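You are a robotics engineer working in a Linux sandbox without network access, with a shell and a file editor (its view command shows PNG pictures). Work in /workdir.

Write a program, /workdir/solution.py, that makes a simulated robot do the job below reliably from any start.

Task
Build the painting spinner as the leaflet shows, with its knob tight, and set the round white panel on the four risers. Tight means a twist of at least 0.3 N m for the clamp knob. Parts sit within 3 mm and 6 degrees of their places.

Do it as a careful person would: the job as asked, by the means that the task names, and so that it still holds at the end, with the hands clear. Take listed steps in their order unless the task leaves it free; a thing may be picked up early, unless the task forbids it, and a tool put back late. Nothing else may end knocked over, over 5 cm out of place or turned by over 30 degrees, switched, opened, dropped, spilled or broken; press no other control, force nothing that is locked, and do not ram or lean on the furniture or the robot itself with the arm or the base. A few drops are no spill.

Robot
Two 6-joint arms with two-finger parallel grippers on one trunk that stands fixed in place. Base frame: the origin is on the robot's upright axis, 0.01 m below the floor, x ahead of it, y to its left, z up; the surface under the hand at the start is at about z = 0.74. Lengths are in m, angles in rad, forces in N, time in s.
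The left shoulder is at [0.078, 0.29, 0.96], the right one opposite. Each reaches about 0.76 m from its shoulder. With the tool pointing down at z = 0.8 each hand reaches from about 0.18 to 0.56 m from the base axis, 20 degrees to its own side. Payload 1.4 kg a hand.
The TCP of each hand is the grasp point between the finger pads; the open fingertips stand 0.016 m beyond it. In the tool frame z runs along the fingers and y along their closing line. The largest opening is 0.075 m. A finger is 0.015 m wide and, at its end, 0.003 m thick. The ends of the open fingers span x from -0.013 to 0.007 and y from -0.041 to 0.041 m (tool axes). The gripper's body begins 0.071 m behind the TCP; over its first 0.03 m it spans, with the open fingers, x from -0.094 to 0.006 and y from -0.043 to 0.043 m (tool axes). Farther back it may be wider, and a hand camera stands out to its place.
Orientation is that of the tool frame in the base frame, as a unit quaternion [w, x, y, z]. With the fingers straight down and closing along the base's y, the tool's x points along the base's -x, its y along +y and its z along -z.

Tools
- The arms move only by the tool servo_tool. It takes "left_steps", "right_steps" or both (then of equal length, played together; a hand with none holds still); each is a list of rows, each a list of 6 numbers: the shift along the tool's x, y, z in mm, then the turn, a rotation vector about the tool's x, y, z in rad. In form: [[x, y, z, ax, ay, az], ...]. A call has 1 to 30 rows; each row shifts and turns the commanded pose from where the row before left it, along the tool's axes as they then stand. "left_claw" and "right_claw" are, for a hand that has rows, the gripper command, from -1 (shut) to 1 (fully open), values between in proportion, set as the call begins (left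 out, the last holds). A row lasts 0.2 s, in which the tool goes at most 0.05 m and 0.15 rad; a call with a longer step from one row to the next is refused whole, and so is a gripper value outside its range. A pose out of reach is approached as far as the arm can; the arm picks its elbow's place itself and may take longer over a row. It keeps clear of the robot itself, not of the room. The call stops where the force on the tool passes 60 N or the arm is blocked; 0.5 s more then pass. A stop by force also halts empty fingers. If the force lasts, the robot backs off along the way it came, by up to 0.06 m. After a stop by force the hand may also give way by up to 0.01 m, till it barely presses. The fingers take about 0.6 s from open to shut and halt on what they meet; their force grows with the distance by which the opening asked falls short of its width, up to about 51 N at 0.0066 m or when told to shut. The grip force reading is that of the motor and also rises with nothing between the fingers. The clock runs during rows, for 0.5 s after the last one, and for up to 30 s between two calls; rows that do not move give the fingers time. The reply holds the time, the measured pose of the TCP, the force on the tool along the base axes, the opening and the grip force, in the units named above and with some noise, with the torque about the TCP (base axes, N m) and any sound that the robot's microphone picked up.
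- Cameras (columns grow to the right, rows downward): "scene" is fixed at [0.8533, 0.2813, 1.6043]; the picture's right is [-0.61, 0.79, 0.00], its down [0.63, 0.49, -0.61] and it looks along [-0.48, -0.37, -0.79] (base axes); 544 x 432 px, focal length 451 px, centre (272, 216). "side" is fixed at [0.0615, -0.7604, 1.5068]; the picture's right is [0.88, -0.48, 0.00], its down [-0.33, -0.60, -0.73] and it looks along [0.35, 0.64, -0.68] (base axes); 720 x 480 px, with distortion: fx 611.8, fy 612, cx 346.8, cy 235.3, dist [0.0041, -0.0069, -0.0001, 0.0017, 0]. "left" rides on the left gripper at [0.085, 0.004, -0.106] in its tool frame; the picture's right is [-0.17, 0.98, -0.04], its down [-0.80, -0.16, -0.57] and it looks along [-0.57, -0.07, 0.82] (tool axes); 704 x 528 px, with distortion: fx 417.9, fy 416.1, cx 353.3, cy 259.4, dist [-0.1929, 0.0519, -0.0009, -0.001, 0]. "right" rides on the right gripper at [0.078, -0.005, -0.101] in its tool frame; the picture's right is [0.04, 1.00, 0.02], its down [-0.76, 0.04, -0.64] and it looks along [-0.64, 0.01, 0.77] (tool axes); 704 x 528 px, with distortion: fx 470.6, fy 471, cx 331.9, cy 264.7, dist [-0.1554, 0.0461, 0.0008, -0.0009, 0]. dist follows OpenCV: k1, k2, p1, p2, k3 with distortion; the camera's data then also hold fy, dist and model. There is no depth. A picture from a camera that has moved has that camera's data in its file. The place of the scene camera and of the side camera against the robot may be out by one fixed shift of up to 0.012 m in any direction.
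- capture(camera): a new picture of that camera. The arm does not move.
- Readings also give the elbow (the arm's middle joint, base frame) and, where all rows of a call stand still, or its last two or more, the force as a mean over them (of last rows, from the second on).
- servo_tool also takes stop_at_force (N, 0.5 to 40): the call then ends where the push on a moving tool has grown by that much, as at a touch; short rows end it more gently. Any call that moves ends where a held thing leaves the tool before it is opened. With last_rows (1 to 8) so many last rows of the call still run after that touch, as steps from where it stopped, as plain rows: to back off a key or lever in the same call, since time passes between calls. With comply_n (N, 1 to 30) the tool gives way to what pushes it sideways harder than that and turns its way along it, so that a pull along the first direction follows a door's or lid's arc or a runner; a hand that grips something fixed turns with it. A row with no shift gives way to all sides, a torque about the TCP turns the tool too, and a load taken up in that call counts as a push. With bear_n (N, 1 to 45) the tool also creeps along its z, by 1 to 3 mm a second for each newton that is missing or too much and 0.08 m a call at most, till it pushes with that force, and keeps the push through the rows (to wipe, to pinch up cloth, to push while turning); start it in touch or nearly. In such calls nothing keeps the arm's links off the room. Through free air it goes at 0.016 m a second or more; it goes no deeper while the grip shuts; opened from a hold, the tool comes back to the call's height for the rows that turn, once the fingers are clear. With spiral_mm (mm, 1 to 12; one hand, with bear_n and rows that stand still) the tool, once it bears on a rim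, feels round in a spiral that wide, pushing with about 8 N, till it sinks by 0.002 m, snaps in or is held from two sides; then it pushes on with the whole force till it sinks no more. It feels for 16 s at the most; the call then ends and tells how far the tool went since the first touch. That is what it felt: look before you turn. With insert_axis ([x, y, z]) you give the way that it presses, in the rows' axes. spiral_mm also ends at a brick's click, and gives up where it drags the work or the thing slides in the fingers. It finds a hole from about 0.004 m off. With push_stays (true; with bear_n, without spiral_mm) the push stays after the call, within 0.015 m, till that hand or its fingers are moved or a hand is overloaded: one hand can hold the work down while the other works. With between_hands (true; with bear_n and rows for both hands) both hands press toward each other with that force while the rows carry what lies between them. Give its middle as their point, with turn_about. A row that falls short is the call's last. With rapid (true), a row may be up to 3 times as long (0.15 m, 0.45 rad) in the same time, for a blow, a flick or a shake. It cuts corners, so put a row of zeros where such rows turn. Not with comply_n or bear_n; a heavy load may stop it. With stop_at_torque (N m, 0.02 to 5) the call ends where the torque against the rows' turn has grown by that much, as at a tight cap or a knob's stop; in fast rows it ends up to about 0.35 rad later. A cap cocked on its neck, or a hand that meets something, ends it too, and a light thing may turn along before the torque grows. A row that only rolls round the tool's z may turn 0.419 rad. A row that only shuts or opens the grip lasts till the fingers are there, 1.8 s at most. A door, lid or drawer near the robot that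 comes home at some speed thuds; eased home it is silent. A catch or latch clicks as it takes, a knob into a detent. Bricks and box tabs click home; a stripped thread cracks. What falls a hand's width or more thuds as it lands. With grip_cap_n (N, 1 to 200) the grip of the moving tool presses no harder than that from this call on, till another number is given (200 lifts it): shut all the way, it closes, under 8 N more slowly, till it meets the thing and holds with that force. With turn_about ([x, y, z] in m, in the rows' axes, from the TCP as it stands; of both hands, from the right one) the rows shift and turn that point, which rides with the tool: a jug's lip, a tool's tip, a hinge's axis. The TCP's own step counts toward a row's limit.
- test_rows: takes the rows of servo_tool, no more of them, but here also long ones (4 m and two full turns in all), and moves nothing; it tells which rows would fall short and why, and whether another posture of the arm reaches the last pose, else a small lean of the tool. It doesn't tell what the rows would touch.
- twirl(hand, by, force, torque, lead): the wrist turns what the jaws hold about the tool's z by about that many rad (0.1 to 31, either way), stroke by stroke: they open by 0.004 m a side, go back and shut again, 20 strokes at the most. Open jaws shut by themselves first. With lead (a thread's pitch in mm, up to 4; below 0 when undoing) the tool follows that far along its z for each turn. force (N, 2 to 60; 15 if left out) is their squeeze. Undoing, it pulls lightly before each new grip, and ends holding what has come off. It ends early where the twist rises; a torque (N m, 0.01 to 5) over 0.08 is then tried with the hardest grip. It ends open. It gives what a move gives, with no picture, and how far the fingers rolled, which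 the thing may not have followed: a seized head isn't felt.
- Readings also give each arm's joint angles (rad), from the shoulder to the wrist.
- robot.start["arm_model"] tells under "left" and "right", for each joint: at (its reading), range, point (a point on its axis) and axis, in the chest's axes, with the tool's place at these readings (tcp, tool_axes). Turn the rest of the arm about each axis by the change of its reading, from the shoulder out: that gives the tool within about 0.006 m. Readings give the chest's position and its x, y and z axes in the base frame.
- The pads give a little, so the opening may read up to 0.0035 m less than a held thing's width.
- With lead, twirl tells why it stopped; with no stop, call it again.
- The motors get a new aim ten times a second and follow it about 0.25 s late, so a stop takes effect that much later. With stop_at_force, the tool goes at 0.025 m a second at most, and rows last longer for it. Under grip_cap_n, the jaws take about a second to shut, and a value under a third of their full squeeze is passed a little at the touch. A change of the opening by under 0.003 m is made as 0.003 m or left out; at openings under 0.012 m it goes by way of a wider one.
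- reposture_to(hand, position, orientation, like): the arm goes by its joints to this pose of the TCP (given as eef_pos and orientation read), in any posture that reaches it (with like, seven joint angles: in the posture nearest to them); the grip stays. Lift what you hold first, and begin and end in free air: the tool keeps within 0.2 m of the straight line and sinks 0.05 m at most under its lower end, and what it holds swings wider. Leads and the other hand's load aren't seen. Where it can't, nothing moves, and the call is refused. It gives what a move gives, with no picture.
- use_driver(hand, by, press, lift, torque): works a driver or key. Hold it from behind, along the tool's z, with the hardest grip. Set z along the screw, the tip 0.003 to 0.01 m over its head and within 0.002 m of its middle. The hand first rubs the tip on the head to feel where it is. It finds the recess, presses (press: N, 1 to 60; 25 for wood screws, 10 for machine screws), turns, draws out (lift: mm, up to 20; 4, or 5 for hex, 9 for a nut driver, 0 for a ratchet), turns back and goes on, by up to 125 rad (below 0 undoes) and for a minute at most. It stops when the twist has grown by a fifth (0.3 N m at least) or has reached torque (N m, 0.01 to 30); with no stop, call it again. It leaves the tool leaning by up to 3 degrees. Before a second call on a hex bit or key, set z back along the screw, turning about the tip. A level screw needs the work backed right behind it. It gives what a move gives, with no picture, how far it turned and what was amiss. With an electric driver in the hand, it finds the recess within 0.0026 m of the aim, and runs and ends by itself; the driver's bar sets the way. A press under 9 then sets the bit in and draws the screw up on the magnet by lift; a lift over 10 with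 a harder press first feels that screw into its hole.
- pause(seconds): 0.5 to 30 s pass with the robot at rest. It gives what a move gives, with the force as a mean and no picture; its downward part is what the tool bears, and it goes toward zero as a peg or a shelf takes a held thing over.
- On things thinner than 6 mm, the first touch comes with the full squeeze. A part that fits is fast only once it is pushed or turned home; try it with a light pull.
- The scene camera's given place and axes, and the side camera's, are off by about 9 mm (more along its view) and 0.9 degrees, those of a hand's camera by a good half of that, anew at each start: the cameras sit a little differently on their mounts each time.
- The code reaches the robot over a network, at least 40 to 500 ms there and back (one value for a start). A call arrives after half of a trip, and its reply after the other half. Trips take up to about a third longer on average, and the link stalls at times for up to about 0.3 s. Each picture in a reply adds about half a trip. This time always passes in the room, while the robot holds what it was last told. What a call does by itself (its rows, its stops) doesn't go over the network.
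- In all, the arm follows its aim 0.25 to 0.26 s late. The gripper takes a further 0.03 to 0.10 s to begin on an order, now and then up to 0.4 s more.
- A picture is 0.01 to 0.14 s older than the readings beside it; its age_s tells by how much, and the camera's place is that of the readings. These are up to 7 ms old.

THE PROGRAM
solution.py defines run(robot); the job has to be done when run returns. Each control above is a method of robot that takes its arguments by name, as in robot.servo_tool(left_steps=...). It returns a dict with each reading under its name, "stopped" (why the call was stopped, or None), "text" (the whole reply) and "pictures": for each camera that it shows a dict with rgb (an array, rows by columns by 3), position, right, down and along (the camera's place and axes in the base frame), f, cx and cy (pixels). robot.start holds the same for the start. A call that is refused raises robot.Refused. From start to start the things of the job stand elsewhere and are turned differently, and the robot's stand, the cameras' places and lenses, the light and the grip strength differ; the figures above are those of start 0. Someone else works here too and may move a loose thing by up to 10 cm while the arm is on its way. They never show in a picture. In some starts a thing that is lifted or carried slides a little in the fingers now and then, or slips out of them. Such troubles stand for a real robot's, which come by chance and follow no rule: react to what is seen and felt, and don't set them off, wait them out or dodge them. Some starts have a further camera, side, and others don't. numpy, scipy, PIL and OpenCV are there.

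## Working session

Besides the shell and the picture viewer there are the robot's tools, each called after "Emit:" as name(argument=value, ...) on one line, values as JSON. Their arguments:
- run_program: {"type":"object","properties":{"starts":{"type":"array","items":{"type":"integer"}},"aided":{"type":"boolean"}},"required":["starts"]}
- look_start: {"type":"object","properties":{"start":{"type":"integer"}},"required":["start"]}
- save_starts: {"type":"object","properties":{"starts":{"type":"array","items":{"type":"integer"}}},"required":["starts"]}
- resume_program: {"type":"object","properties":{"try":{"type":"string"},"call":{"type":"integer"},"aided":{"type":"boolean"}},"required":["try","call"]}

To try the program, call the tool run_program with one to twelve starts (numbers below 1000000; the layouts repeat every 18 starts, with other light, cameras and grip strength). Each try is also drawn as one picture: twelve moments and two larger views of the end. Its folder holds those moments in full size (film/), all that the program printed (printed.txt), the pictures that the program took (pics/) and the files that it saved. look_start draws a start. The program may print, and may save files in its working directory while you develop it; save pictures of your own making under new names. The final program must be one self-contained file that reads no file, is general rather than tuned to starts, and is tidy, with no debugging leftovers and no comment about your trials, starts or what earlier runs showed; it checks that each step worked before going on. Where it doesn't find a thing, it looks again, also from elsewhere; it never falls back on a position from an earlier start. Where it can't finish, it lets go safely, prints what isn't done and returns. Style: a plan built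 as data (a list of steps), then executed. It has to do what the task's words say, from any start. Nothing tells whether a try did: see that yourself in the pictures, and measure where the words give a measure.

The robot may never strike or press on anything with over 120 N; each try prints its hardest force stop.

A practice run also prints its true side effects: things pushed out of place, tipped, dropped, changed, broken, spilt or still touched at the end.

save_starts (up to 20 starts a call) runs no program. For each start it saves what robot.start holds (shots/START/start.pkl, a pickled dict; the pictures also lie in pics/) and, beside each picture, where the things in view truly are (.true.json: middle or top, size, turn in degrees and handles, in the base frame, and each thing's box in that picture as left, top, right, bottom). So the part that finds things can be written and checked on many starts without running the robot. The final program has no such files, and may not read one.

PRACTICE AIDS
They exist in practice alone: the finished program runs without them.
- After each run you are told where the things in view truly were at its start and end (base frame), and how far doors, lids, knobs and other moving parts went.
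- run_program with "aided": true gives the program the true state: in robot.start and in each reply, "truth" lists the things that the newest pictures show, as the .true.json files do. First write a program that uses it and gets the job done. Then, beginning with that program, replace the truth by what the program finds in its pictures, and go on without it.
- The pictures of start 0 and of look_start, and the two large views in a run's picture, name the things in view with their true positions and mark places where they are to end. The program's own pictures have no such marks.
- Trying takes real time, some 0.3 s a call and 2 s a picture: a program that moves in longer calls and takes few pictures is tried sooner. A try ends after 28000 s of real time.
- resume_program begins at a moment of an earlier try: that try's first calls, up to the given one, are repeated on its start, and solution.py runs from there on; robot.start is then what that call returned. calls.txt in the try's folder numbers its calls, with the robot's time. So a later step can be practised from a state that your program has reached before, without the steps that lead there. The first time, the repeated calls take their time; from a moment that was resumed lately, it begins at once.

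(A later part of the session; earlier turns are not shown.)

```bash
cd /workdir && mkdir -p hist/030 && cp src/*.py hist/030/ && cat src/10_base.py src/40_vision.py
```

```text
"""Builds the painting spinner with two arms, guided by the cameras on the hands.

Lengths are in mm and angles in rad; a pose is a 4 x 4 matrix in the base frame.
"""
from contextlib import suppress
from dataclasses import dataclass, replace
from functools import cache
from itertools import product

import cv2
import numpy as np
from scipy.spatial import ConvexHull
from scipy.spatial.transform import Rotation

X, Y, Z = np.eye(3)
DEG = np.pi / 180
norm = np.linalg.norm


class Trouble(Exception):
    """A step did not work out."""


class NoWay(Trouble):
    """An arm can't get somewhere, and hasn't moved."""


# ---------------------------------------------------------------- poses

def pose(shift=(0, 0, 0), turn=(0, 0, 0)):
    """Pose (or stack of poses) from a shift and a rotation vector."""
    shift, turn = np.broadcast_arrays(np.asarray(shift, float), np.asarray(turn, float))
    out = np.zeros(shift.shape[:-1] + (4, 4))
    rotation = Rotation.from_rotvec(turn.reshape(-1, 3).copy()).as_matrix()
    out[..., :3, :3] = rotation.reshape(turn.shape + (3,))
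    out[..., :3, 3] = shift
    out[..., 3, 3] = 1
    return out


def twist(six):
    return pose(six[..., :3], six[..., 3:])


def untwist(at):
    turn = Rotation.from_matrix(at[..., :3, :3].reshape(-1, 3, 3)).as_rotvec()
    return np.concatenate([at[..., :3, 3], turn.reshape(at.shape[:-2] + (3,))], -1)


def inverse(at):
    return np.linalg.inv(at)


def carry(at, points):
    """Points (n x 3) moved by a pose, or by each of a stack of poses."""
    return points @ np.swapaxes(at[..., :3, :3], -1, -2) + at[..., None, :3, 3]


def place(at):
    return at[..., :3, 3]


def about(point, turn):
    """The pose that turns the world about a point."""
    return pose(point, turn) @ pose(-np.asarray(point))


def raised(at, by):
    return pose(np.multiply.outer(by, Z)) @ at


def backed(tool, by):
    return tool @ pose(np.multiply.outer(by, -Z))


def nudged(at, six):
    """A pose shifted, and turned about its own origin, in the world's axes."""
    return pose(place(at) + six[..., :3], six[..., 3:]) @ pose(-place(at)) @ at


def gap(goal, at):
    """The nudge that takes a pose to a goal."""
    return np.concatenate([place(goal) - place(at), untwist(goal @ inverse(at))[..., 3:]], -1)


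def unit(v):
    return v / np.maximum(norm(v, axis=-1, keepdims=True), 1e-12)


def dot(a, b):
    return (a * b).sum(-1)


def wrap(angle, period=2 * np.pi):
    return (angle + period / 2) % period - period / 2


def heading(v):
    return np.arctan2(v[..., 1], v[..., 0])


def level(angle):
    """Level unit vector with this heading."""
    return np.stack([np.cos(angle), np.sin(angle), np.zeros_like(angle, float)], -1)


def tilt(at):
    return np.arccos(np.clip(at[..., 2, 2], -1, 1))


def grid(*axes):
    return np.stack(np.meshgrid(*axes, indexing="ij"), -1).reshape(-1, len(axes)).astype(float)


def span(reach, step):
    """Evenly spaced values from -reach to reach, zero among them."""
    count = int(round(reach / step))
    return np.arange(-count, count + 1) * step

def cheapest(costs, extra, limit=40):
    """Index and total of the cheapest entry, where each has an extra cost that is dear to work out."""
    best, least = None, np.inf
    for flat in np.argsort(costs, axis=None)[:limit]:
        index = np.unravel_index(flat, costs.shape)
        if costs[index] >= least - .2:
            break
        total = costs[index] + extra(*index)
        if total < least:
            best, least = index, total
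    return best, least



# ---------------------------------------------------------------- vision

def sample(image, pixels):
    """The image's values between its pixels."""
    flat = pixels.reshape(-1, 2).astype(np.float32)
    rows = np.resize(flat, (len(flat) // 1024 + 1, 1024, 2))
    values = cv2.remap(image, rows, None, cv2.INTER_LINEAR)
    return values.reshape(-1, *image.shape[2:])[:len(flat)].reshape(pixels.shape[:-1] + image.shape[2:])


def blur(image, sigma):
    return cv2.GaussianBlur(image, (0, 0), sigma)


def ramp(values, zero, one):
    return np.clip((values - zero) / (one - zero), 0, 1)


class View:
    """A picture, and the pose of the camera that took it."""

    def __init__(self, picture):
        self.focal = np.array([picture["f"], picture.get("fy", picture["f"])])
        self.centre = np.array([picture["cx"], picture["cy"]])
        self.dist = np.array(picture.get("dist", np.zeros(5)), float)
        at = pose(np.array(picture["position"]) * 1000)
        at[:3, :3] = np.array([picture["right"], picture["down"], picture["along"]]).T
        self.at = twist(untwist(at))
        self.image = blur(np.asarray(picture["rgb"], np.float32), .7)
        self.clear = np.zeros(self.image.shape[:2], np.float32)
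        self.clear[4:-4, 4:-4] = 1
        self.hues = self.image / (self.image.sum(2, keepdims=True) + 12)
        across, down = (cv2.Sobel(self.image, -1, *order) / 8 for order in ((1, 0), (0, 1)))
        a, b, c = dot(across, across), dot(across, down), dot(down, down)
        self.grain = float(np.sqrt(8 * np.percentile(a + c, 30) + 4))
        crest = cv2.dilate(a + c, np.ones((3, 3))) + self.grain ** 2
        self.slants = np.dstack([a - c, 2 * b]) / crest[..., None]
        self.soft_slants = blur(self.slants, 1.3)
        self.arm = self.read = self.tints = None

    def pixels(self, points):
        """Where points in the camera's frame show."""
        flat = np.clip(points[..., :2] / np.maximum(points[..., 2:], 1), -1.6, 1.6)
        square = dot(flat, flat)[..., None]
        k1, k2, p1, p2 = self.dist[:4]
        bent = (flat * (1 + square * (k1 + k2 * square)) + (square + 2 * flat ** 2) * [p2, p1]
                + 2 * flat[..., :1] * flat[..., 1:] * [p1, p2])
        return bent * self.focal + self.centre

    def project(self, points):
        return self.pixels(carry(inverse(self.at), points))

    def shows(self, pixels):
        return sample(self.clear, pixels) > .99

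    def mask(self, shape, at):
        """Leave out the part of the picture that this shape covers."""
        covered = np.zeros(self.clear.shape, np.uint8)
        shares = np.linspace(0, 1, 7)[:, None, None, None]
        for corners in shape.solids:
            points = (corners + shares * (corners[:, None] - corners)).reshape(-1, 3)
            points = carry(inverse(self.at) @ at, points)
            points = points[points[:, 2] > 25]
            if len(points) > 2:
                cv2.fillConvexPoly(covered, cv2.convexHull(self.pixels(points).round().astype(np.int32)), 1)
        self.clear[cv2.dilate(covered, np.ones((7, 7))) > 0] = 0

    def outline(self, shape, at, others=()):
        """The shape's edge points in sight, their pixels and the edges' normals there."""
        eye = place(self.at)[None]
        points, runs = shape.outline(carry(inverse(at), eye)[0])
        world = carry(at, points)
        pixels = self.project(world)
        seen = self.shows(pixels)
        for other, where in others:
            sight = unit(world - eye)
            near = seen & (norm(np.cross(sight, place(where) - eye), axis=1) < other.size + 2)
            if near.any():
                back = inverse(where)
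                seen[near] = ~other.hides(carry(back, world[near] - 3 * sight[near]), carry(back, eye)[0], .5)
        runs = unit(self.project(carry(at, points[seen] + .1 * runs[seen])) - pixels[seen])
        return points[seen], pixels[seen], runs[:, ::-1] * [1, -1]

    def edges(self, pixels, normals, reach):
        """The nearest edge along each normal, and how distinct it is (0 to 1)."""
        offsets = span(reach + 1, .5)
        line = pixels[:, None] + offsets[:, None] * normals[:, None]
        aside = normals[:, None, ::-1] * [1, -1]
        colours = sum(sample(self.image, line + step * aside) for step in (-1, 0, 1)) / 3
        change, offsets = norm(colours[:, 2:] - colours[:, :-2], axis=2), offsets[2:-2]
        before, here, after = change[:, :-2], change[:, 1:-1], change[:, 2:]
        distinct = here ** 2 / (here ** 2 + self.grain ** 2)
        merit = (here > before) * (here >= after) * here / (here + 2 * self.grain) * np.exp(-(offsets / reach) ** 2)
        best = np.arange(len(pixels)), merit.argmax(1)
        offset = offsets[best[1]] + .25 * (before - after)[best] / np.minimum((before - 2 * here + after)[best], -1e-6)
        found = merit[best] > 0
        return pixels + np.where(found, offset, 0)[:, None] * normals, found * distinct[best]

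    def agreement(self, pixels, normals, slants=None):
        """How well the picture's edges run as these do, from -1 to 1."""
        doubled = np.c_[normals[:, 0] ** 2 - normals[:, 1] ** 2, 2 * normals[:, 0] * normals[:, 1]]
        return np.einsum("...ij,ij->...i", sample(self.slants if slants is None else slants, pixels), doubled)


def leeway(shifts, turns, frame=np.eye(4)):
    """How far a pose may be off along and about (degrees) a frame's axes."""
    return np.kron(np.eye(2), frame[:3, :3]) * np.r_[np.ones(3) * shifts, np.ones(3) * turns * DEG]


def lever(pivot, at):
    """Turns a nudge of one pose into the nudge of another that is fixed to it."""
    matrix = np.eye(6)
    matrix[:3, 3:] = np.cross(np.eye(3), place(at) - place(pivot)).T
    return matrix


@dataclass
class Fit:
    at: np.ndarray
    score: float  # mean agreement of the edges in sight
    count: int  # number of edge points in sight
    witnesses: int  # number of pictures that agree
    certainty: np.ndarray  # information on a nudge of the pose

    @property
    def evidence(self):
        """The score, less what a few points may reach by chance."""
        return self.score - 2.5 / np.sqrt(self.count + 1)


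def fit(views, shape, at, freedom, reaches=(3, 2, 1.5, 1.5), others=(), expected=None):
    """Pull a shape's edges onto the pictures' edges, within some freedom of the expected pose."""
    expected = at if expected is None else expected
    prior = np.linalg.inv(freedom @ freedom.T + 1e-10 * np.eye(6))
    small = np.array([.01] * 3 + [1e-4] * 3)
    for reach in reaches:
        matches = []
        for view in views:
            points, pixels, normals = view.outline(shape, at, others)
            matches.append((view, points, normals, *view.edges(pixels, normals, reach)))
        for _ in range(3):
            trials = nudged(at, np.vstack([np.zeros(6), np.diag(small)]))
            certainty, pull = np.zeros((6, 6)), prior @ gap(expected, at)
            for view, points, normals, found, distinct in matches:
                misses = dot(view.project(carry(trials, points)) - found, normals)
                slopes = (misses[1:] - misses[0]) / small[:, None]
                weighted = slopes * distinct / (1 + (misses[0] * 2.5 / reach) ** 2) ** 2
                certainty += weighted @ slopes.T
                pull -= weighted @ misses[0]
            at = nudged(at, np.linalg.solve(certainty + prior, pull))
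    marks = [view.agreement(*view.outline(shape, at, others)[1:]) for view in views]
    count, witnesses = sum(map(len, marks)), sum(mark.sum() > .2 * len(mark) + 8 for mark in marks)
    return Fit(at, float(sum(map(np.sum, marks)) / (count + 5)), count, witnesses, certainty)


def best_fit(views, shape, guesses, freedom, others=(), reaches=(6, 4, 3, 2, 1.5)):
    """The best of the fits that start from several guesses; the first guess is preferred a little."""
    fits = [fit(views, shape, guess, freedom, reaches, others) for guess in guesses]
    return max(fits, key=lambda found: found.evidence + .02 * (found is fits[0]))


def scan(views, shape, poses, shifts, others=()):
    """Each pose under the shift that suits the pictures best, the best first."""
    results = []
    for at in poses:
        total, count = np.zeros(len(shifts)), 20
        for view in views:
            _, pixels, normals = view.outline(shape, at, others)
            moves = view.project(place(at) + shifts) - view.project(place(at)[None])
            total += view.agreement(pixels[::2] + moves[:, None], normals[::2], view.soft_slants).sum(1)
            count += len(pixels) / 2
        results.append((total.max() / count, pose(shifts[total.argmax()]) @ at))
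    return [at for _, at in sorted(results, key=lambda result: -result[0])]


def blueness(view):
    return view.hues[..., 2] - view.hues[..., 0]


def spot_foot(views, height):
    """The likeliest place of the blue foot, and how much it stands out."""
    spots = grid(np.arange(250, 750, 8), np.arange(-450, 350, 8), [height])
    ring = level(np.arange(12) * np.pi / 6)
    merit = np.zeros(len(spots))
    for view in views:
        inner, outer = (view.project(spots[:, None] + radius * ring) for radius in (40, 105))
        blue = blueness(view)
        step = sample(blue, inner) - np.percentile(sample(blue, outer), 75, axis=1)[:, None]
        merit += (np.clip(step / .15, -1, 1) * view.shows(inner)).mean(1).clip(0)
    return spots[merit.argmax()], merit.max()


def spot_board(view, at, scale, freedom):
    """The board's rough pose by its colours: bluer than the table, and less blue than its foot."""
    share = np.linspace(0, 1, 30)[:, None]
    top = grid(*zip(BOARD_LOW[:2], BOARD_HIGH[:2]), [0])[[0, 1, 3, 2]]
    sides = list(zip(top, np.roll(top, -1, 0)))
    ring = level(np.arange(50) * np.pi / 25)
    rim = scale * np.vstack([a + share * (b - a) for a, b in sides] + [FOOT_RADIUS * ring + 6 * Z])
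    out = np.vstack([np.cross(Z, unit(b - a)) + 0 * share for a, b in sides] + [ring])
    blue, random = blur(blueness(view), 1.5), np.random.default_rng(0)
    mean, spread = np.zeros(6), np.eye(6)
    for apart in np.geomspace(30, 3, 12):
        draws = random.multivariate_normal(mean, spread, 500)
        poses = nudged(at, draws @ freedom.T)
        inner, outer = (view.project(carry(poses, rim + sign * apart * out)) for sign in (-1, 1))
        step = np.tanh((sample(blue, inner) - sample(blue, outer)) / .08)
        merit = (step * (view.shows(inner) & view.shows(outer))).sum(1) - .3 * dot(draws, draws)
        best = draws[np.argsort(-merit)[:50]]
        mean, spread = best.mean(0), .75 * np.cov(best.T) + .25 * spread
    return nudged(at, freedom @ mean)


def fit_fingers(view, opening, tool):
    """The camera's pose on its gripper, from the outline of the fingers."""
    shape = hand_shape(opening)
    shape.faces = []
    shifts = grid(span(12, 1), span(12, 1), span(20, 1)) @ view.at[:3, :3].T
    points, _, normals = view.outline(shape, tool)
    dark = cv2.erode(view.image.max(2), np.ones((5, 5))) < 100
    pixels = view.project(carry(tool, points[::2]) + shifts[:, None])
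    merit = view.agreement(pixels, normals[::2], blur(view.slants * dark[..., None], 2)).sum(1)
    found = fit([view], shape, pose(shifts[merit.argmax()]) @ tool, leeway(5, .5), (5, 4, 3, 2, 2, 1.5))
    return inverse(found.at) @ view.at
```

```bash
cd /workdir && cat src/20_kin.py src/30_shapes.py src/45_parts.py
```

```text
# ---------------------------------------------------------------- kinematics

class Kinematics:
    """An arm's geometry, and the errors by which its hand is not where the motors say."""

    # Expected size of the errors: joint zeros, joint sag, place of the arm, place of the hand.
    ERROR_SIZE = np.r_[np.array([1, 1.5, 1.5, 3, 2.5, 2]) * DEG,
                       np.array([.001, .1, .15, .6, .6, .3]) * DEG,
                       [8] * 3, [.4 * DEG] * 3, [1] * 3, [.4 * DEG] * 3]
    LINK_WEIGHTS = np.array([0, 14, 10, 8, 0, 10])
    STIFFNESS = np.array([8, 8, 8, 1, 1, 1])  # of the joints, against each other

    def __init__(self, start, side):
        model = start["arm_model"][side]
        chest = pose(np.array(start["chest position"]) * 1000)
        chest[:3, :3] = np.array(start["chest axes"]).T
        real = np.ptp(model["range"], axis=1) > 0
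        self.zero = np.array(model["at"])[real]
        self.limits = np.array(model["range"])[real]
        self.points = carry(chest, np.array(model["point"])[real] * 1000)
        self.axes = unit(np.array(model["axis"])[real] @ chest[:3, :3].T)
        tool = pose(np.array(model["tcp"]) * 1000)
        tool[:3, :3] = np.array(model["tool_axes"]).T
        self.tool = twist(untwist(chest @ tool))
        self.root, shoulder, elbow, wrist = self.points[:4]
        knuckle = self.points[5] + self.axes[5] * dot(self.points[4] - self.points[5], self.axes[5])
        self.knuckle = carry(inverse(self.tool), knuckle[None])
        self.shoulder = norm((shoulder - self.root)[:2]), shoulder[2]
        self.lengths = norm(elbow - shoulder), norm(wrist - elbow), norm(knuckle - wrist)
        across = np.cross(Z, level(heading(knuckle - self.root)))
        along = self.tool[:3, 2]
        self.signs = np.sign(dot(self.axes, np.array(
            [Z, across, across, across, np.cross(along, across), along])))
        self.zero_angles = self.angles(self.tool)
        self.errors = np.zeros(len(self.ERROR_SIZE))

    def angles(self, at):
        """Heading, shoulder, elbow, wrist pitch, sideways lean and roll for a tool pose."""
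        upper, fore, stub = self.lengths
        knuckle = carry(at, self.knuckle)[..., 0, :]
        along = at[..., :3, 2]
        azimuth = heading(knuckle - self.root)
        out = level(azimuth)
        across = np.cross(Z, out)
        pitch = np.pi - np.arctan2(dot(along, out), -along[..., 2])
        far = dot(knuckle - self.root, out) - self.shoulder[0] - stub * np.sin(pitch)
        high = knuckle[..., 2] - self.shoulder[1] - stub * np.cos(pitch)
        cosine = (far ** 2 + high ** 2 - upper ** 2 - fore ** 2) / (2 * upper * fore)
        elbow = np.arccos(np.clip(cosine, -1, 1))
        shoulder = np.arctan2(far, high) - np.arctan2(fore * np.sin(elbow), upper + fore * np.cos(elbow))
        hinge = unit(np.cross(along, across))
        roll = np.arctan2(dot(at[..., :3, 1], hinge), -dot(at[..., :3, 0], hinge))
        lean = np.arcsin(np.clip(dot(along, across), -1, 1))
        return np.stack([azimuth, shoulder, elbow, pitch - shoulder - elbow, lean, roll], -1)

    def joints(self, at):
        return self.zero + self.signs * (self.angles(at) - self.zero_angles)

    def slack(self, q):
        """How far the joints are from their ends and the elbow from being straight."""
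        bend = self.signs[2] * (q[..., 2] - self.zero[2]) + self.zero_angles[2]
        ends = np.minimum(q - self.limits[:, 0], self.limits[:, 1] - q).min(-1)
        return np.minimum(ends, (bend - .2) / 2)

    def chain(self, q):
        """Tool pose, and each joint's point and axis."""
        total, points, axes = np.broadcast_to(np.eye(4), q.shape[:-1] + (4, 4)), [], []
        turns = about(self.points, self.axes * (q - self.zero)[..., None])
        for i in range(6):
            points.append(carry(total, self.points[i:i + 1])[..., 0, :])
            axes.append(total[..., :3, :3] @ self.axes[i])
            total = total @ turns[..., i, :, :]
        return total @ self.tool, np.stack(points, -2), np.stack(axes, -2)

    def forward(self, q):
        return self.chain(q)[0]

    def pressing(self, at, depth):
        """The pose, lower by some depth, to aim at so that the soft arm pushes straight down at the given one."""
        tool, points, axes = self.chain(self.joints(at))
        slopes = np.concatenate([np.cross(axes, place(tool)[..., None, :] - points), axes], -1)
        give = (slopes * (slopes[..., 2] / self.STIFFNESS)[..., None]).sum(-2)
        return nudged(at, -depth * give / give[..., 2:3])

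    def truly(self, read, errors=None):
        """Where the hand is when the motors read this pose."""
        errors = self.errors if errors is None else errors
        q = self.joints(read)
        tool, points, axes = self.chain(q)
        ends = np.concatenate([points[..., 1:, :], place(tool)[..., None, :]], -2)
        levers = ((points + ends) / 2)[..., None, :, :] - points[..., :, None, :]
        loads = np.triu(np.ones((6, 6))) * self.LINK_WEIGHTS / 1000
        torques = dot(np.cross((levers * loads[..., None]).sum(-2), -Z), axes)
        bent = self.forward(q + errors[..., :6] + errors[..., 6:12] * torques)
        return (pose(self.root) @ twist(errors[..., 12:18]) @ pose(-self.root)
                @ bent @ inverse(tool) @ read @ twist(errors[..., 18:]))

    def reading_for(self, true):
        """What the motors have to read for the hand to be at this pose."""
        read = true
        for _ in range(3):
            read = read @ inverse(self.truly(read)) @ true
        return read


# ---------------------------------------------------------------- shapes

def bounding_planes(corners):
    """The faces of a convex solid and of the box round it, each as outward normal and offset."""
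    normals = np.vstack([np.eye(3), -np.eye(3)])
    box = np.c_[normals, -(corners @ normals.T).max(0)]
    return np.unique(np.vstack([ConvexHull(corners).equations, box]).round(4), axis=0)


class Shape:
    """A rigid thing: convex solids, and the edges by which a camera knows it."""

    def __init__(self, spacing=2.5):
        self.spacing = spacing
        self.points, self.runs = np.zeros((0, 3)), np.zeros((0, 3))
        self.rounds = np.zeros((0, 5))  # point on an upright axis, radius, slope of the wall
        self.solids = []

    def edge(self, points, runs):
        self.points = np.vstack([self.points, points])
        self.runs = np.vstack([self.runs, np.broadcast_to(runs, points.shape)])
        return self

    def steps(self, length):
        count = max(1, round(length / self.spacing))
        return (np.arange(count)[:, None] + .5) / count

    def line(self, a, b):
        a, b = np.array(a, float), np.array(b, float)
        return self.edge(a + self.steps(norm(b - a)) * (b - a), unit(b - a))

    def circle(self, radius, z, x=0):
        out = level(2 * np.pi * self.steps(max(2 * np.pi * radius, 14 * self.spacing))[:, 0])
        return self.edge(out * radius + [x, 0, z], np.cross(Z, out))

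    def solid(self, corners):
        self.solids.append(np.array(corners, float))
        return self

    def cone(self, r0, z0, r1, z1, middle=(0, 0), outlined=True):
        if outlined:
            low, high = np.array([*middle, z0, r0]), np.array([*middle, z1, r1])
            rows = low + self.steps(z1 - z0) * (high - low)
            self.rounds = np.vstack([self.rounds, np.c_[rows, np.full(len(rows), (r1 - r0) / (z1 - z0))]])
        out = level(np.arange(20) * np.pi / 10)
        return self.solid(np.vstack([out * r0 + [*middle, z0], out * r1 + [*middle, z1]]))

    def drum(self, radius, z0, z1):
        return self.cone(radius, z0, radius, z1).circle(radius, z0).circle(radius, z1)

    def box(self, low, high, outlined=True):
        corners = grid(*zip(low, high))
        for i, bit in product(range(8), (1, 2, 4)):
            if outlined and not i & bit:
                self.line(corners[i], corners[i | bit])
        return self.solid(corners)

    def join(self, other, at):
        """Add another shape, turned about the upright axis or flipped."""
        self.edge(carry(at, other.points), other.runs @ at[:3, :3].T)
        self.rounds = np.vstack([self.rounds, np.c_[carry(at, other.rounds[:, :3]), other.rounds[:, 3:]]])
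        self.solids += [carry(at, corners) for corners in other.solids]
        return self

    def finished(self, scale=1., lower=0.):
        """This shape lowered and scaled, with its faces and surface points worked out."""
        self.points = (self.points - lower * Z) * scale
        self.rounds = (self.rounds - [0, 0, lower, 0, 0]) * [scale, scale, scale, scale, 1]
        self.solids = [(corners - lower * Z) * scale for corners in self.solids]
        self.corners = np.vstack(self.solids)
        self.skin = np.vstack([self.corners, self.points[::3]])
        self.size = norm(self.corners, axis=1).max()
        self.faces = [bounding_planes(corners) for corners in self.solids]
        return self

    def hides(self, points, eye, margin=-.2):
        """Which points the solids, grown by the margin, hide from the eye."""
        hidden = np.zeros(len(points), bool)
        for faces in self.faces:
            here = points @ faces[:, :3].T + faces[:, 3] - margin
            there = faces[:, :3] @ eye + faces[:, 3] - margin
            cut = here / (here - there + 1e-9)
            hidden |= (np.where(here > there, cut, 0).max(1).clip(0)
                       < np.where(here < there, cut, 1).min(1).clip(None, 1))
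        return hidden

    def distance(self, points):
        """A lower bound on each point's distance from the solids, negative inside."""
        return np.min([(points @ f[:, :3].T + f[:, 3]).max(-1) for f in self.faces], axis=0)

    def apart(self, poses, other, at, enough=40.):
        """The gap to another shape, for each of these poses."""
        between = inverse(at) @ poses
        gaps = np.full(len(poses), enough)
        near = ((self.distance(place(inverse(between))) < other.size + enough)
                & (other.distance(place(between)) < self.size + enough))
        if near.any():
            gaps[near] = np.minimum(other.distance(carry(between[near], self.skin)).min(1),
                                    self.distance(carry(inverse(between[near]), other.skin)).min(1))
        return np.minimum(gaps, enough)

    def outline(self, eye):
        """Points on the edges that the eye sees, and the edges' directions there."""
        middle, radius, slope = self.rounds[:, :3], self.rounds[:, 3], self.rounds[:, 4]
        sight = eye - middle
        half = np.arccos(np.clip((radius + slope * sight[:, 2]) / norm(sight[:, :2], axis=1), -1, 1))
        points, runs = [self.points], [self.runs]
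        for sign in (-1, 1):
            out = level(heading(sight) + sign * half)
            points.append(middle + radius[:, None] * out)
            runs.append(unit(Z + slope[:, None] * out))
        points, runs = np.vstack(points), np.vstack(runs)
        seen = ~self.hides(points, eye) & (np.abs(dot(runs, unit(eye - points))) < .97)
        return points[seen], runs[seen]


# The kit at full size; the board's frame is on its top, in the middle of the foot.
BOARD_LOW, BOARD_HIGH = np.array([-180, -430, -16]), np.array([160, 430, 0])
FOOT_RADIUS, BOSS_TOP, SPINDLE_TOP = 75, 23, 88
HUB_PLATE, HUB_HEIGHT = 38, 62
ARM_HOLES, ARM_HEIGHT = (78, 106, 134), 14
RISER_PEG, RISER_SHOULDER, RISER_HEIGHT = 11, 37, 51
RACK_HOLES = np.array([[-37 + 55 * i, -144.6, 4] for i in (-1.5, -.5, .5, 1.5)])
WASHER_PEG = np.array([-39.5, 280, 14])
PANEL_STAND = 55


def board_shape():
    shape = Shape(9).box(BOARD_LOW, BOARD_HIGH, outlined=False)
    top = grid(*zip(BOARD_LOW[:2], BOARD_HIGH[:2]), [0])[[0, 1, 3, 2]]
    for a, b in zip(top, np.roll(top, 1, 0)):
        shape.line(a, b)
    shape.box(RACK_HOLES[0] + [-22, -13, -4], RACK_HOLES[-1] + [22, 13, 11])
    return shape.cone(9, 0, 9, WASHER_PEG[2], WASHER_PEG[:2], outlined=False)


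def foot_shape():
    shape = Shape(3.5).drum(FOOT_RADIUS, 0, 10).cone(FOOT_RADIUS, 10, 20, 17.3, outlined=False)
    return shape.drum(20, 17.3, BOSS_TOP).cone(5.9, BOSS_TOP, 5.9, SPINDLE_TOP - 1.6).circle(4.3, SPINDLE_TOP)


def room_shape(scale, clutter):
    """The table, raised by the height of what may lie on it unseen, and the leaflet behind the board."""
    shape = Shape().box((-600, -900, -100), (600, 1200, BOARD_LOW[2] + clutter), outlined=False)
    leaflet = [grid((x, 400), (-210, 210), [z]) for x, z in ((188, -16), (290, 300))]
    return shape.solid(np.vstack(leaflet)).finished(scale)


def trunk_shape():
    """The beam that bears the arms, with the distance that the robot keeps from it, and the space by the wall."""
    shape = Shape(25).box((-160, -470, 775), (160, 470, 885))
    return shape.box((-300, -1000, 0), (1000, -800, 1500), outlined=False).finished()


def ring_shape(radius, height, *marks):
    shape = Shape(max(1.8, radius / 22)).drum(radius, 0, height)
    for mark, z in product(marks, (0, height)):
        shape.circle(mark, z)
    return shape


def hub_shape():
    shape = Shape().cone(18, 0, 18, 33).circle(18, 0).box((-26, -26, 33), (26, 26, HUB_PLATE))
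    square = np.array([X + Y, Y - X, -X - Y, X - Y])
    for post in 19.35 * square:
        low, high, cap = (post + half * square + z * Z for half, z in ((6.65, HUB_PLATE), (6.65, 44.5), (4.65, 47.3)))
        shape.solid(np.vstack([low, high, cap]))
        for i in range(4):
            shape.line(low[i], high[i]).line(high[i], high[i - 1]).line(cap[i], cap[i - 1])
            if norm((low[i] + low[i - 1])[:2] / 2) < norm(post):
                shape.line(low[i], low[i - 1])
    shape.spacing = 1.5
    return shape.cone(3.8, HUB_PLATE, 3.8, HUB_HEIGHT).circle(3, HUB_HEIGHT)


def arm_shape():
    """An arm with its notch up."""
    shape = Shape(4).box((12.5, -12, 0), (150, 12, ARM_HEIGHT)).box((-150, -12, 0), (-12.5, 12, ARM_HEIGHT))
    shape.box((-13, -12, 0), (13, 12, ARM_HEIGHT / 2)).circle(4.3, 0).circle(4.3, ARM_HEIGHT / 2)
    for x, sign, z in product(ARM_HOLES, (-1, 1), (0, ARM_HEIGHT)):
        shape.circle(4.3, z, sign * x)
    return shape


def knob_shape():
    shape = Shape(1.8).cone(16, 0, 16, 11.3).cone(16, 11.3, 15.5, 14.5).cone(15.5, 14.5, 5, 17, outlined=False)
    return shape.circle(16, 0).circle(15.5, 14.5).circle(4.5, 0)


def riser_shape():
    shape = Shape(2).drum(13, RISER_PEG, RISER_SHOULDER).cone(3.5, 0, 4, RISER_PEG, outlined=False)
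    return shape.cone(5, RISER_SHOULDER, 5, 43).cone(5, 43, 2, RISER_HEIGHT)


# A finger in the tool's axes, its pad at y = 0, and the edges of it that its camera sees.
FINGER = np.array([[-44, 0, -39], [-8.2, 0, 14.6], [4.8, 0, 15.9], [6.1, 2.5, 15.5],
                   [8.8, 5.75, -15.2], [11.35, 15.4, -44.9], [12.3, 0, -59.5]])
FINGER_EDGES = ((0, 1), (1, 2), (2, 3), (3, 4), (4, 5), (2, 6))
FINGER_SECTIONS = ((-7.5, 6, 2.6, 15.8), (-28.2, 8.8, 5.8, -15.2), (-62, 13, 22.2, -66))
PAD = np.array([-1, 0, 11])  # the middle of the pads' ends
FULL_OPENING = 75


def body_shape(opening):
    """The gripper without its fingers, with its camera and the camera's bracket."""
    half = max(46, opening / 2 + 23)
    shape = Shape().box((-102, -half, -100), (18, half, -65), outlined=False)
    shape.cone(35, -200, 35, -100, (-44, 0), outlined=False).box((-20, -7, -128), (84, 7, -112), outlined=False)
    return shape.solid(carry(pose((84, 0, -120), -40 * DEG * Y), grid(*[(-12, 12)] * 3)))


def hand_shape(opening):
    shape = body_shape(opening)
    for sign in (-1, 1):
        def spread(points):
            return (points + opening / 2 * Y) * [1, sign, 1]
        for a, b in FINGER_EDGES:
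            shape.line(*spread(FINGER[[a, b]]))
        sections = [spread(grid((x0, x1), (0, thick), [z])) for x0, x1, thick, z in FINGER_SECTIONS]
        shape.solid(np.vstack(sections[:2])).solid(np.vstack(sections[1:]))
    return shape.finished()



# ---------------------------------------------------------------- parts

FLIP = pose(turn=np.pi * X)


@dataclass(eq=False)
class Kind:
    """What a part is like, at the kit's full size."""
    name: str
    shape: object  # makes its Shape
    colour: object  # how like it a spot is, from its red, green and blue against the board, and its edges
    tips: tuple = ()  # heights of the fingertips over its underside when it is held
    sides: int = 24  # in how many turns about its axis it looks the same
    reversible: bool = False  # whether both faces are alike


FOOT = Kind("foot", foot_shape, lambda r, g, b, edges: b - r)
COLLAR = Kind("spacer collar", lambda: ring_shape(14, 16, 7), lambda r, g, b, edges: -r, (3.5,), reversible=True)
BEARING = Kind("ball bearing", lambda: ring_shape(19, 12, 7, 9.7, 15.8),
               lambda r, g, b, edges: r - g - np.abs(g - b) / 2 + edges, (2.5,), reversible=True)
SHIELD = Kind("drip shield", lambda: ring_shape(28, 10, 6.5), lambda r, g, b, edges: 2 * g - b - r, (2,), reversible=True)
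HUB = Kind("hub", hub_shape, lambda r, g, b, edges: 2 * edges - np.abs(r - b) / 2, (28,), sides=4)
ARM = Kind("spinner arm", arm_shape, lambda r, g, b, edges: edges, (2.5,), sides=2)
WASHER = Kind("washer", lambda: ring_shape(15, 3, 4.5), HUB.colour, (-2.5, -.5), reversible=True)
KNOB = Kind("clamp knob", knob_shape, lambda r, g, b, edges: g - np.maximum(r, b), (2.5,))
RISER = Kind("riser", riser_shape, lambda r, g, b, edges: r - g, (18,))
PANEL = Kind("panel", lambda: ring_shape(100, 12), lambda r, g, b, edges: b, reversible=True)


def rolls(axis, degrees):
    """Poses that turn about an axis."""
    return pose(turn=np.multiply.outer(np.array(degrees) * DEG, axis))


class Part:
    """One part of the kit. Its frame is in its middle, z along its axis."""

    def __init__(self, kind, scale):
        self.kind, self.scale = kind, scale
        shape = kind.shape()
        self.height = np.vstack(shape.solids)[:, 2].max() * scale
        self.shape = shape.finished(scale, self.height / scale / 2)
        self.at = None  # where it was seen last
        self.lost = True  # whether it has to be looked for
        self.fitted = False  # whether it sits in its place on the spinner

    def width(self, grip):
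        """The width between the fingers, which lie along one of the part's axes or on its round side."""
        sizes = np.ptp(self.shape.corners, axis=0)
        return sizes[np.abs(grip[:3, 1]).argmax()]

    def resting(self, at, height):
        """These poses, raised or lowered till the part stands at a height."""
        return raised(at, height - carry(at, self.shape.corners)[..., 2].min(-1))

    def lies(self):
        """The tilts at which it may rest on a level surface."""
        return np.array({HUB: (0, 76), ARM: (0, 180), RISER: (90,)}.get(self.kind, (0, 90, 180))) * DEG

    def steady_lean(self):
        """How far it may lean when it is let go, and still settle as meant."""
        return .5 * np.arctan2(2 * self.shape.corners[:, 1].max(), self.height)

    def settled(self, at, height):
        """The pose in which it comes to rest on a level surface."""
        turns = self.lies() - tilt(at)
        return self.resting(about(place(at), unit(np.cross(Z, at[:3, 2])) * turns[np.abs(turns).argmin()]) @ at, height)

    def grips(self, shallow=False):
        """Poses of the tool in this part's frame, those in a row alike but for a turn; and each row's drawback.

        Shallow grips take the part by its upper rim, with the fingers' lowest corners.
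        """
        faces = (0, 90, 180, 270) if self.kind is ARM else (0,) if self.kind in (HUB, RISER) else (0, 180)
        offsets = (-70, -48, 48, 70) if self.kind is ARM else (0,)
        face, pitch, offset, tips = grid(faces, span(88, 8), offsets, self.kind.tips).T
        tools = pose(offset[:, None] * X) @ pointing(0 * pitch, pitch * DEG) @ pose(-PAD)
        if shallow:
            tools = pose(np.outer(pitch.clip(-16, 0) / 5, X)) @ tools
        tools = raised(tools, tips * self.scale + 4.5 * shallow - carry(tools, FINGER[1:3])[..., 2].min(1))
        tools = inverse(self.resting(rolls(X, face), 0)) @ tools
        turns = rolls(Z, np.arange(self.kind.sides) * 360 / self.kind.sides)
        return turns @ tools[:, None], (pitch / 40) ** 2 + np.abs(offset) / 100 + tips - tips[0] + 3 * shallow

    def turns(self, at):
        """The poses in which this part looks as in the given one."""
        poses = at @ rolls(Z, np.arange(self.kind.sides) * 360 / self.kind.sides)
        return np.concatenate([poses, poses @ FLIP]) if self.kind.reversible else poses

    def attitudes(self, yaw):
        """The ways in which it may lie: flat, and leaning or on its side. A long part lies at about this yaw."""
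        if self.kind is ARM:
            turned = rolls(Z, yaw + span(4, 1))[:, None]
            flat, other = turned @ rolls(X, (0, 90, 180, 270)), turned[::2, None] @ rolls(Y, (-5, 5))[:, None] @ rolls(X, (0, 180))
        elif self.kind is HUB:
            flat, other = rolls(Z, range(0, 90, 6)), rolls(Z, range(0, 360, 8))[:, None] @ rolls(X, (76, 90, 140))
        else:
            leans = (12,) if self.kind in (FOOT, PANEL) else (25, 45, 90) if self.kind.reversible else (45, 90, 135)
            flat = rolls(X, (0, 180) if self.kind is KNOB else (0,))
            other = rolls(Z, range(0, 360, 15))[:, None] @ rolls(X, leans)
        return flat.reshape(-1, 4, 4), other.reshape(-1, 4, 4)
```

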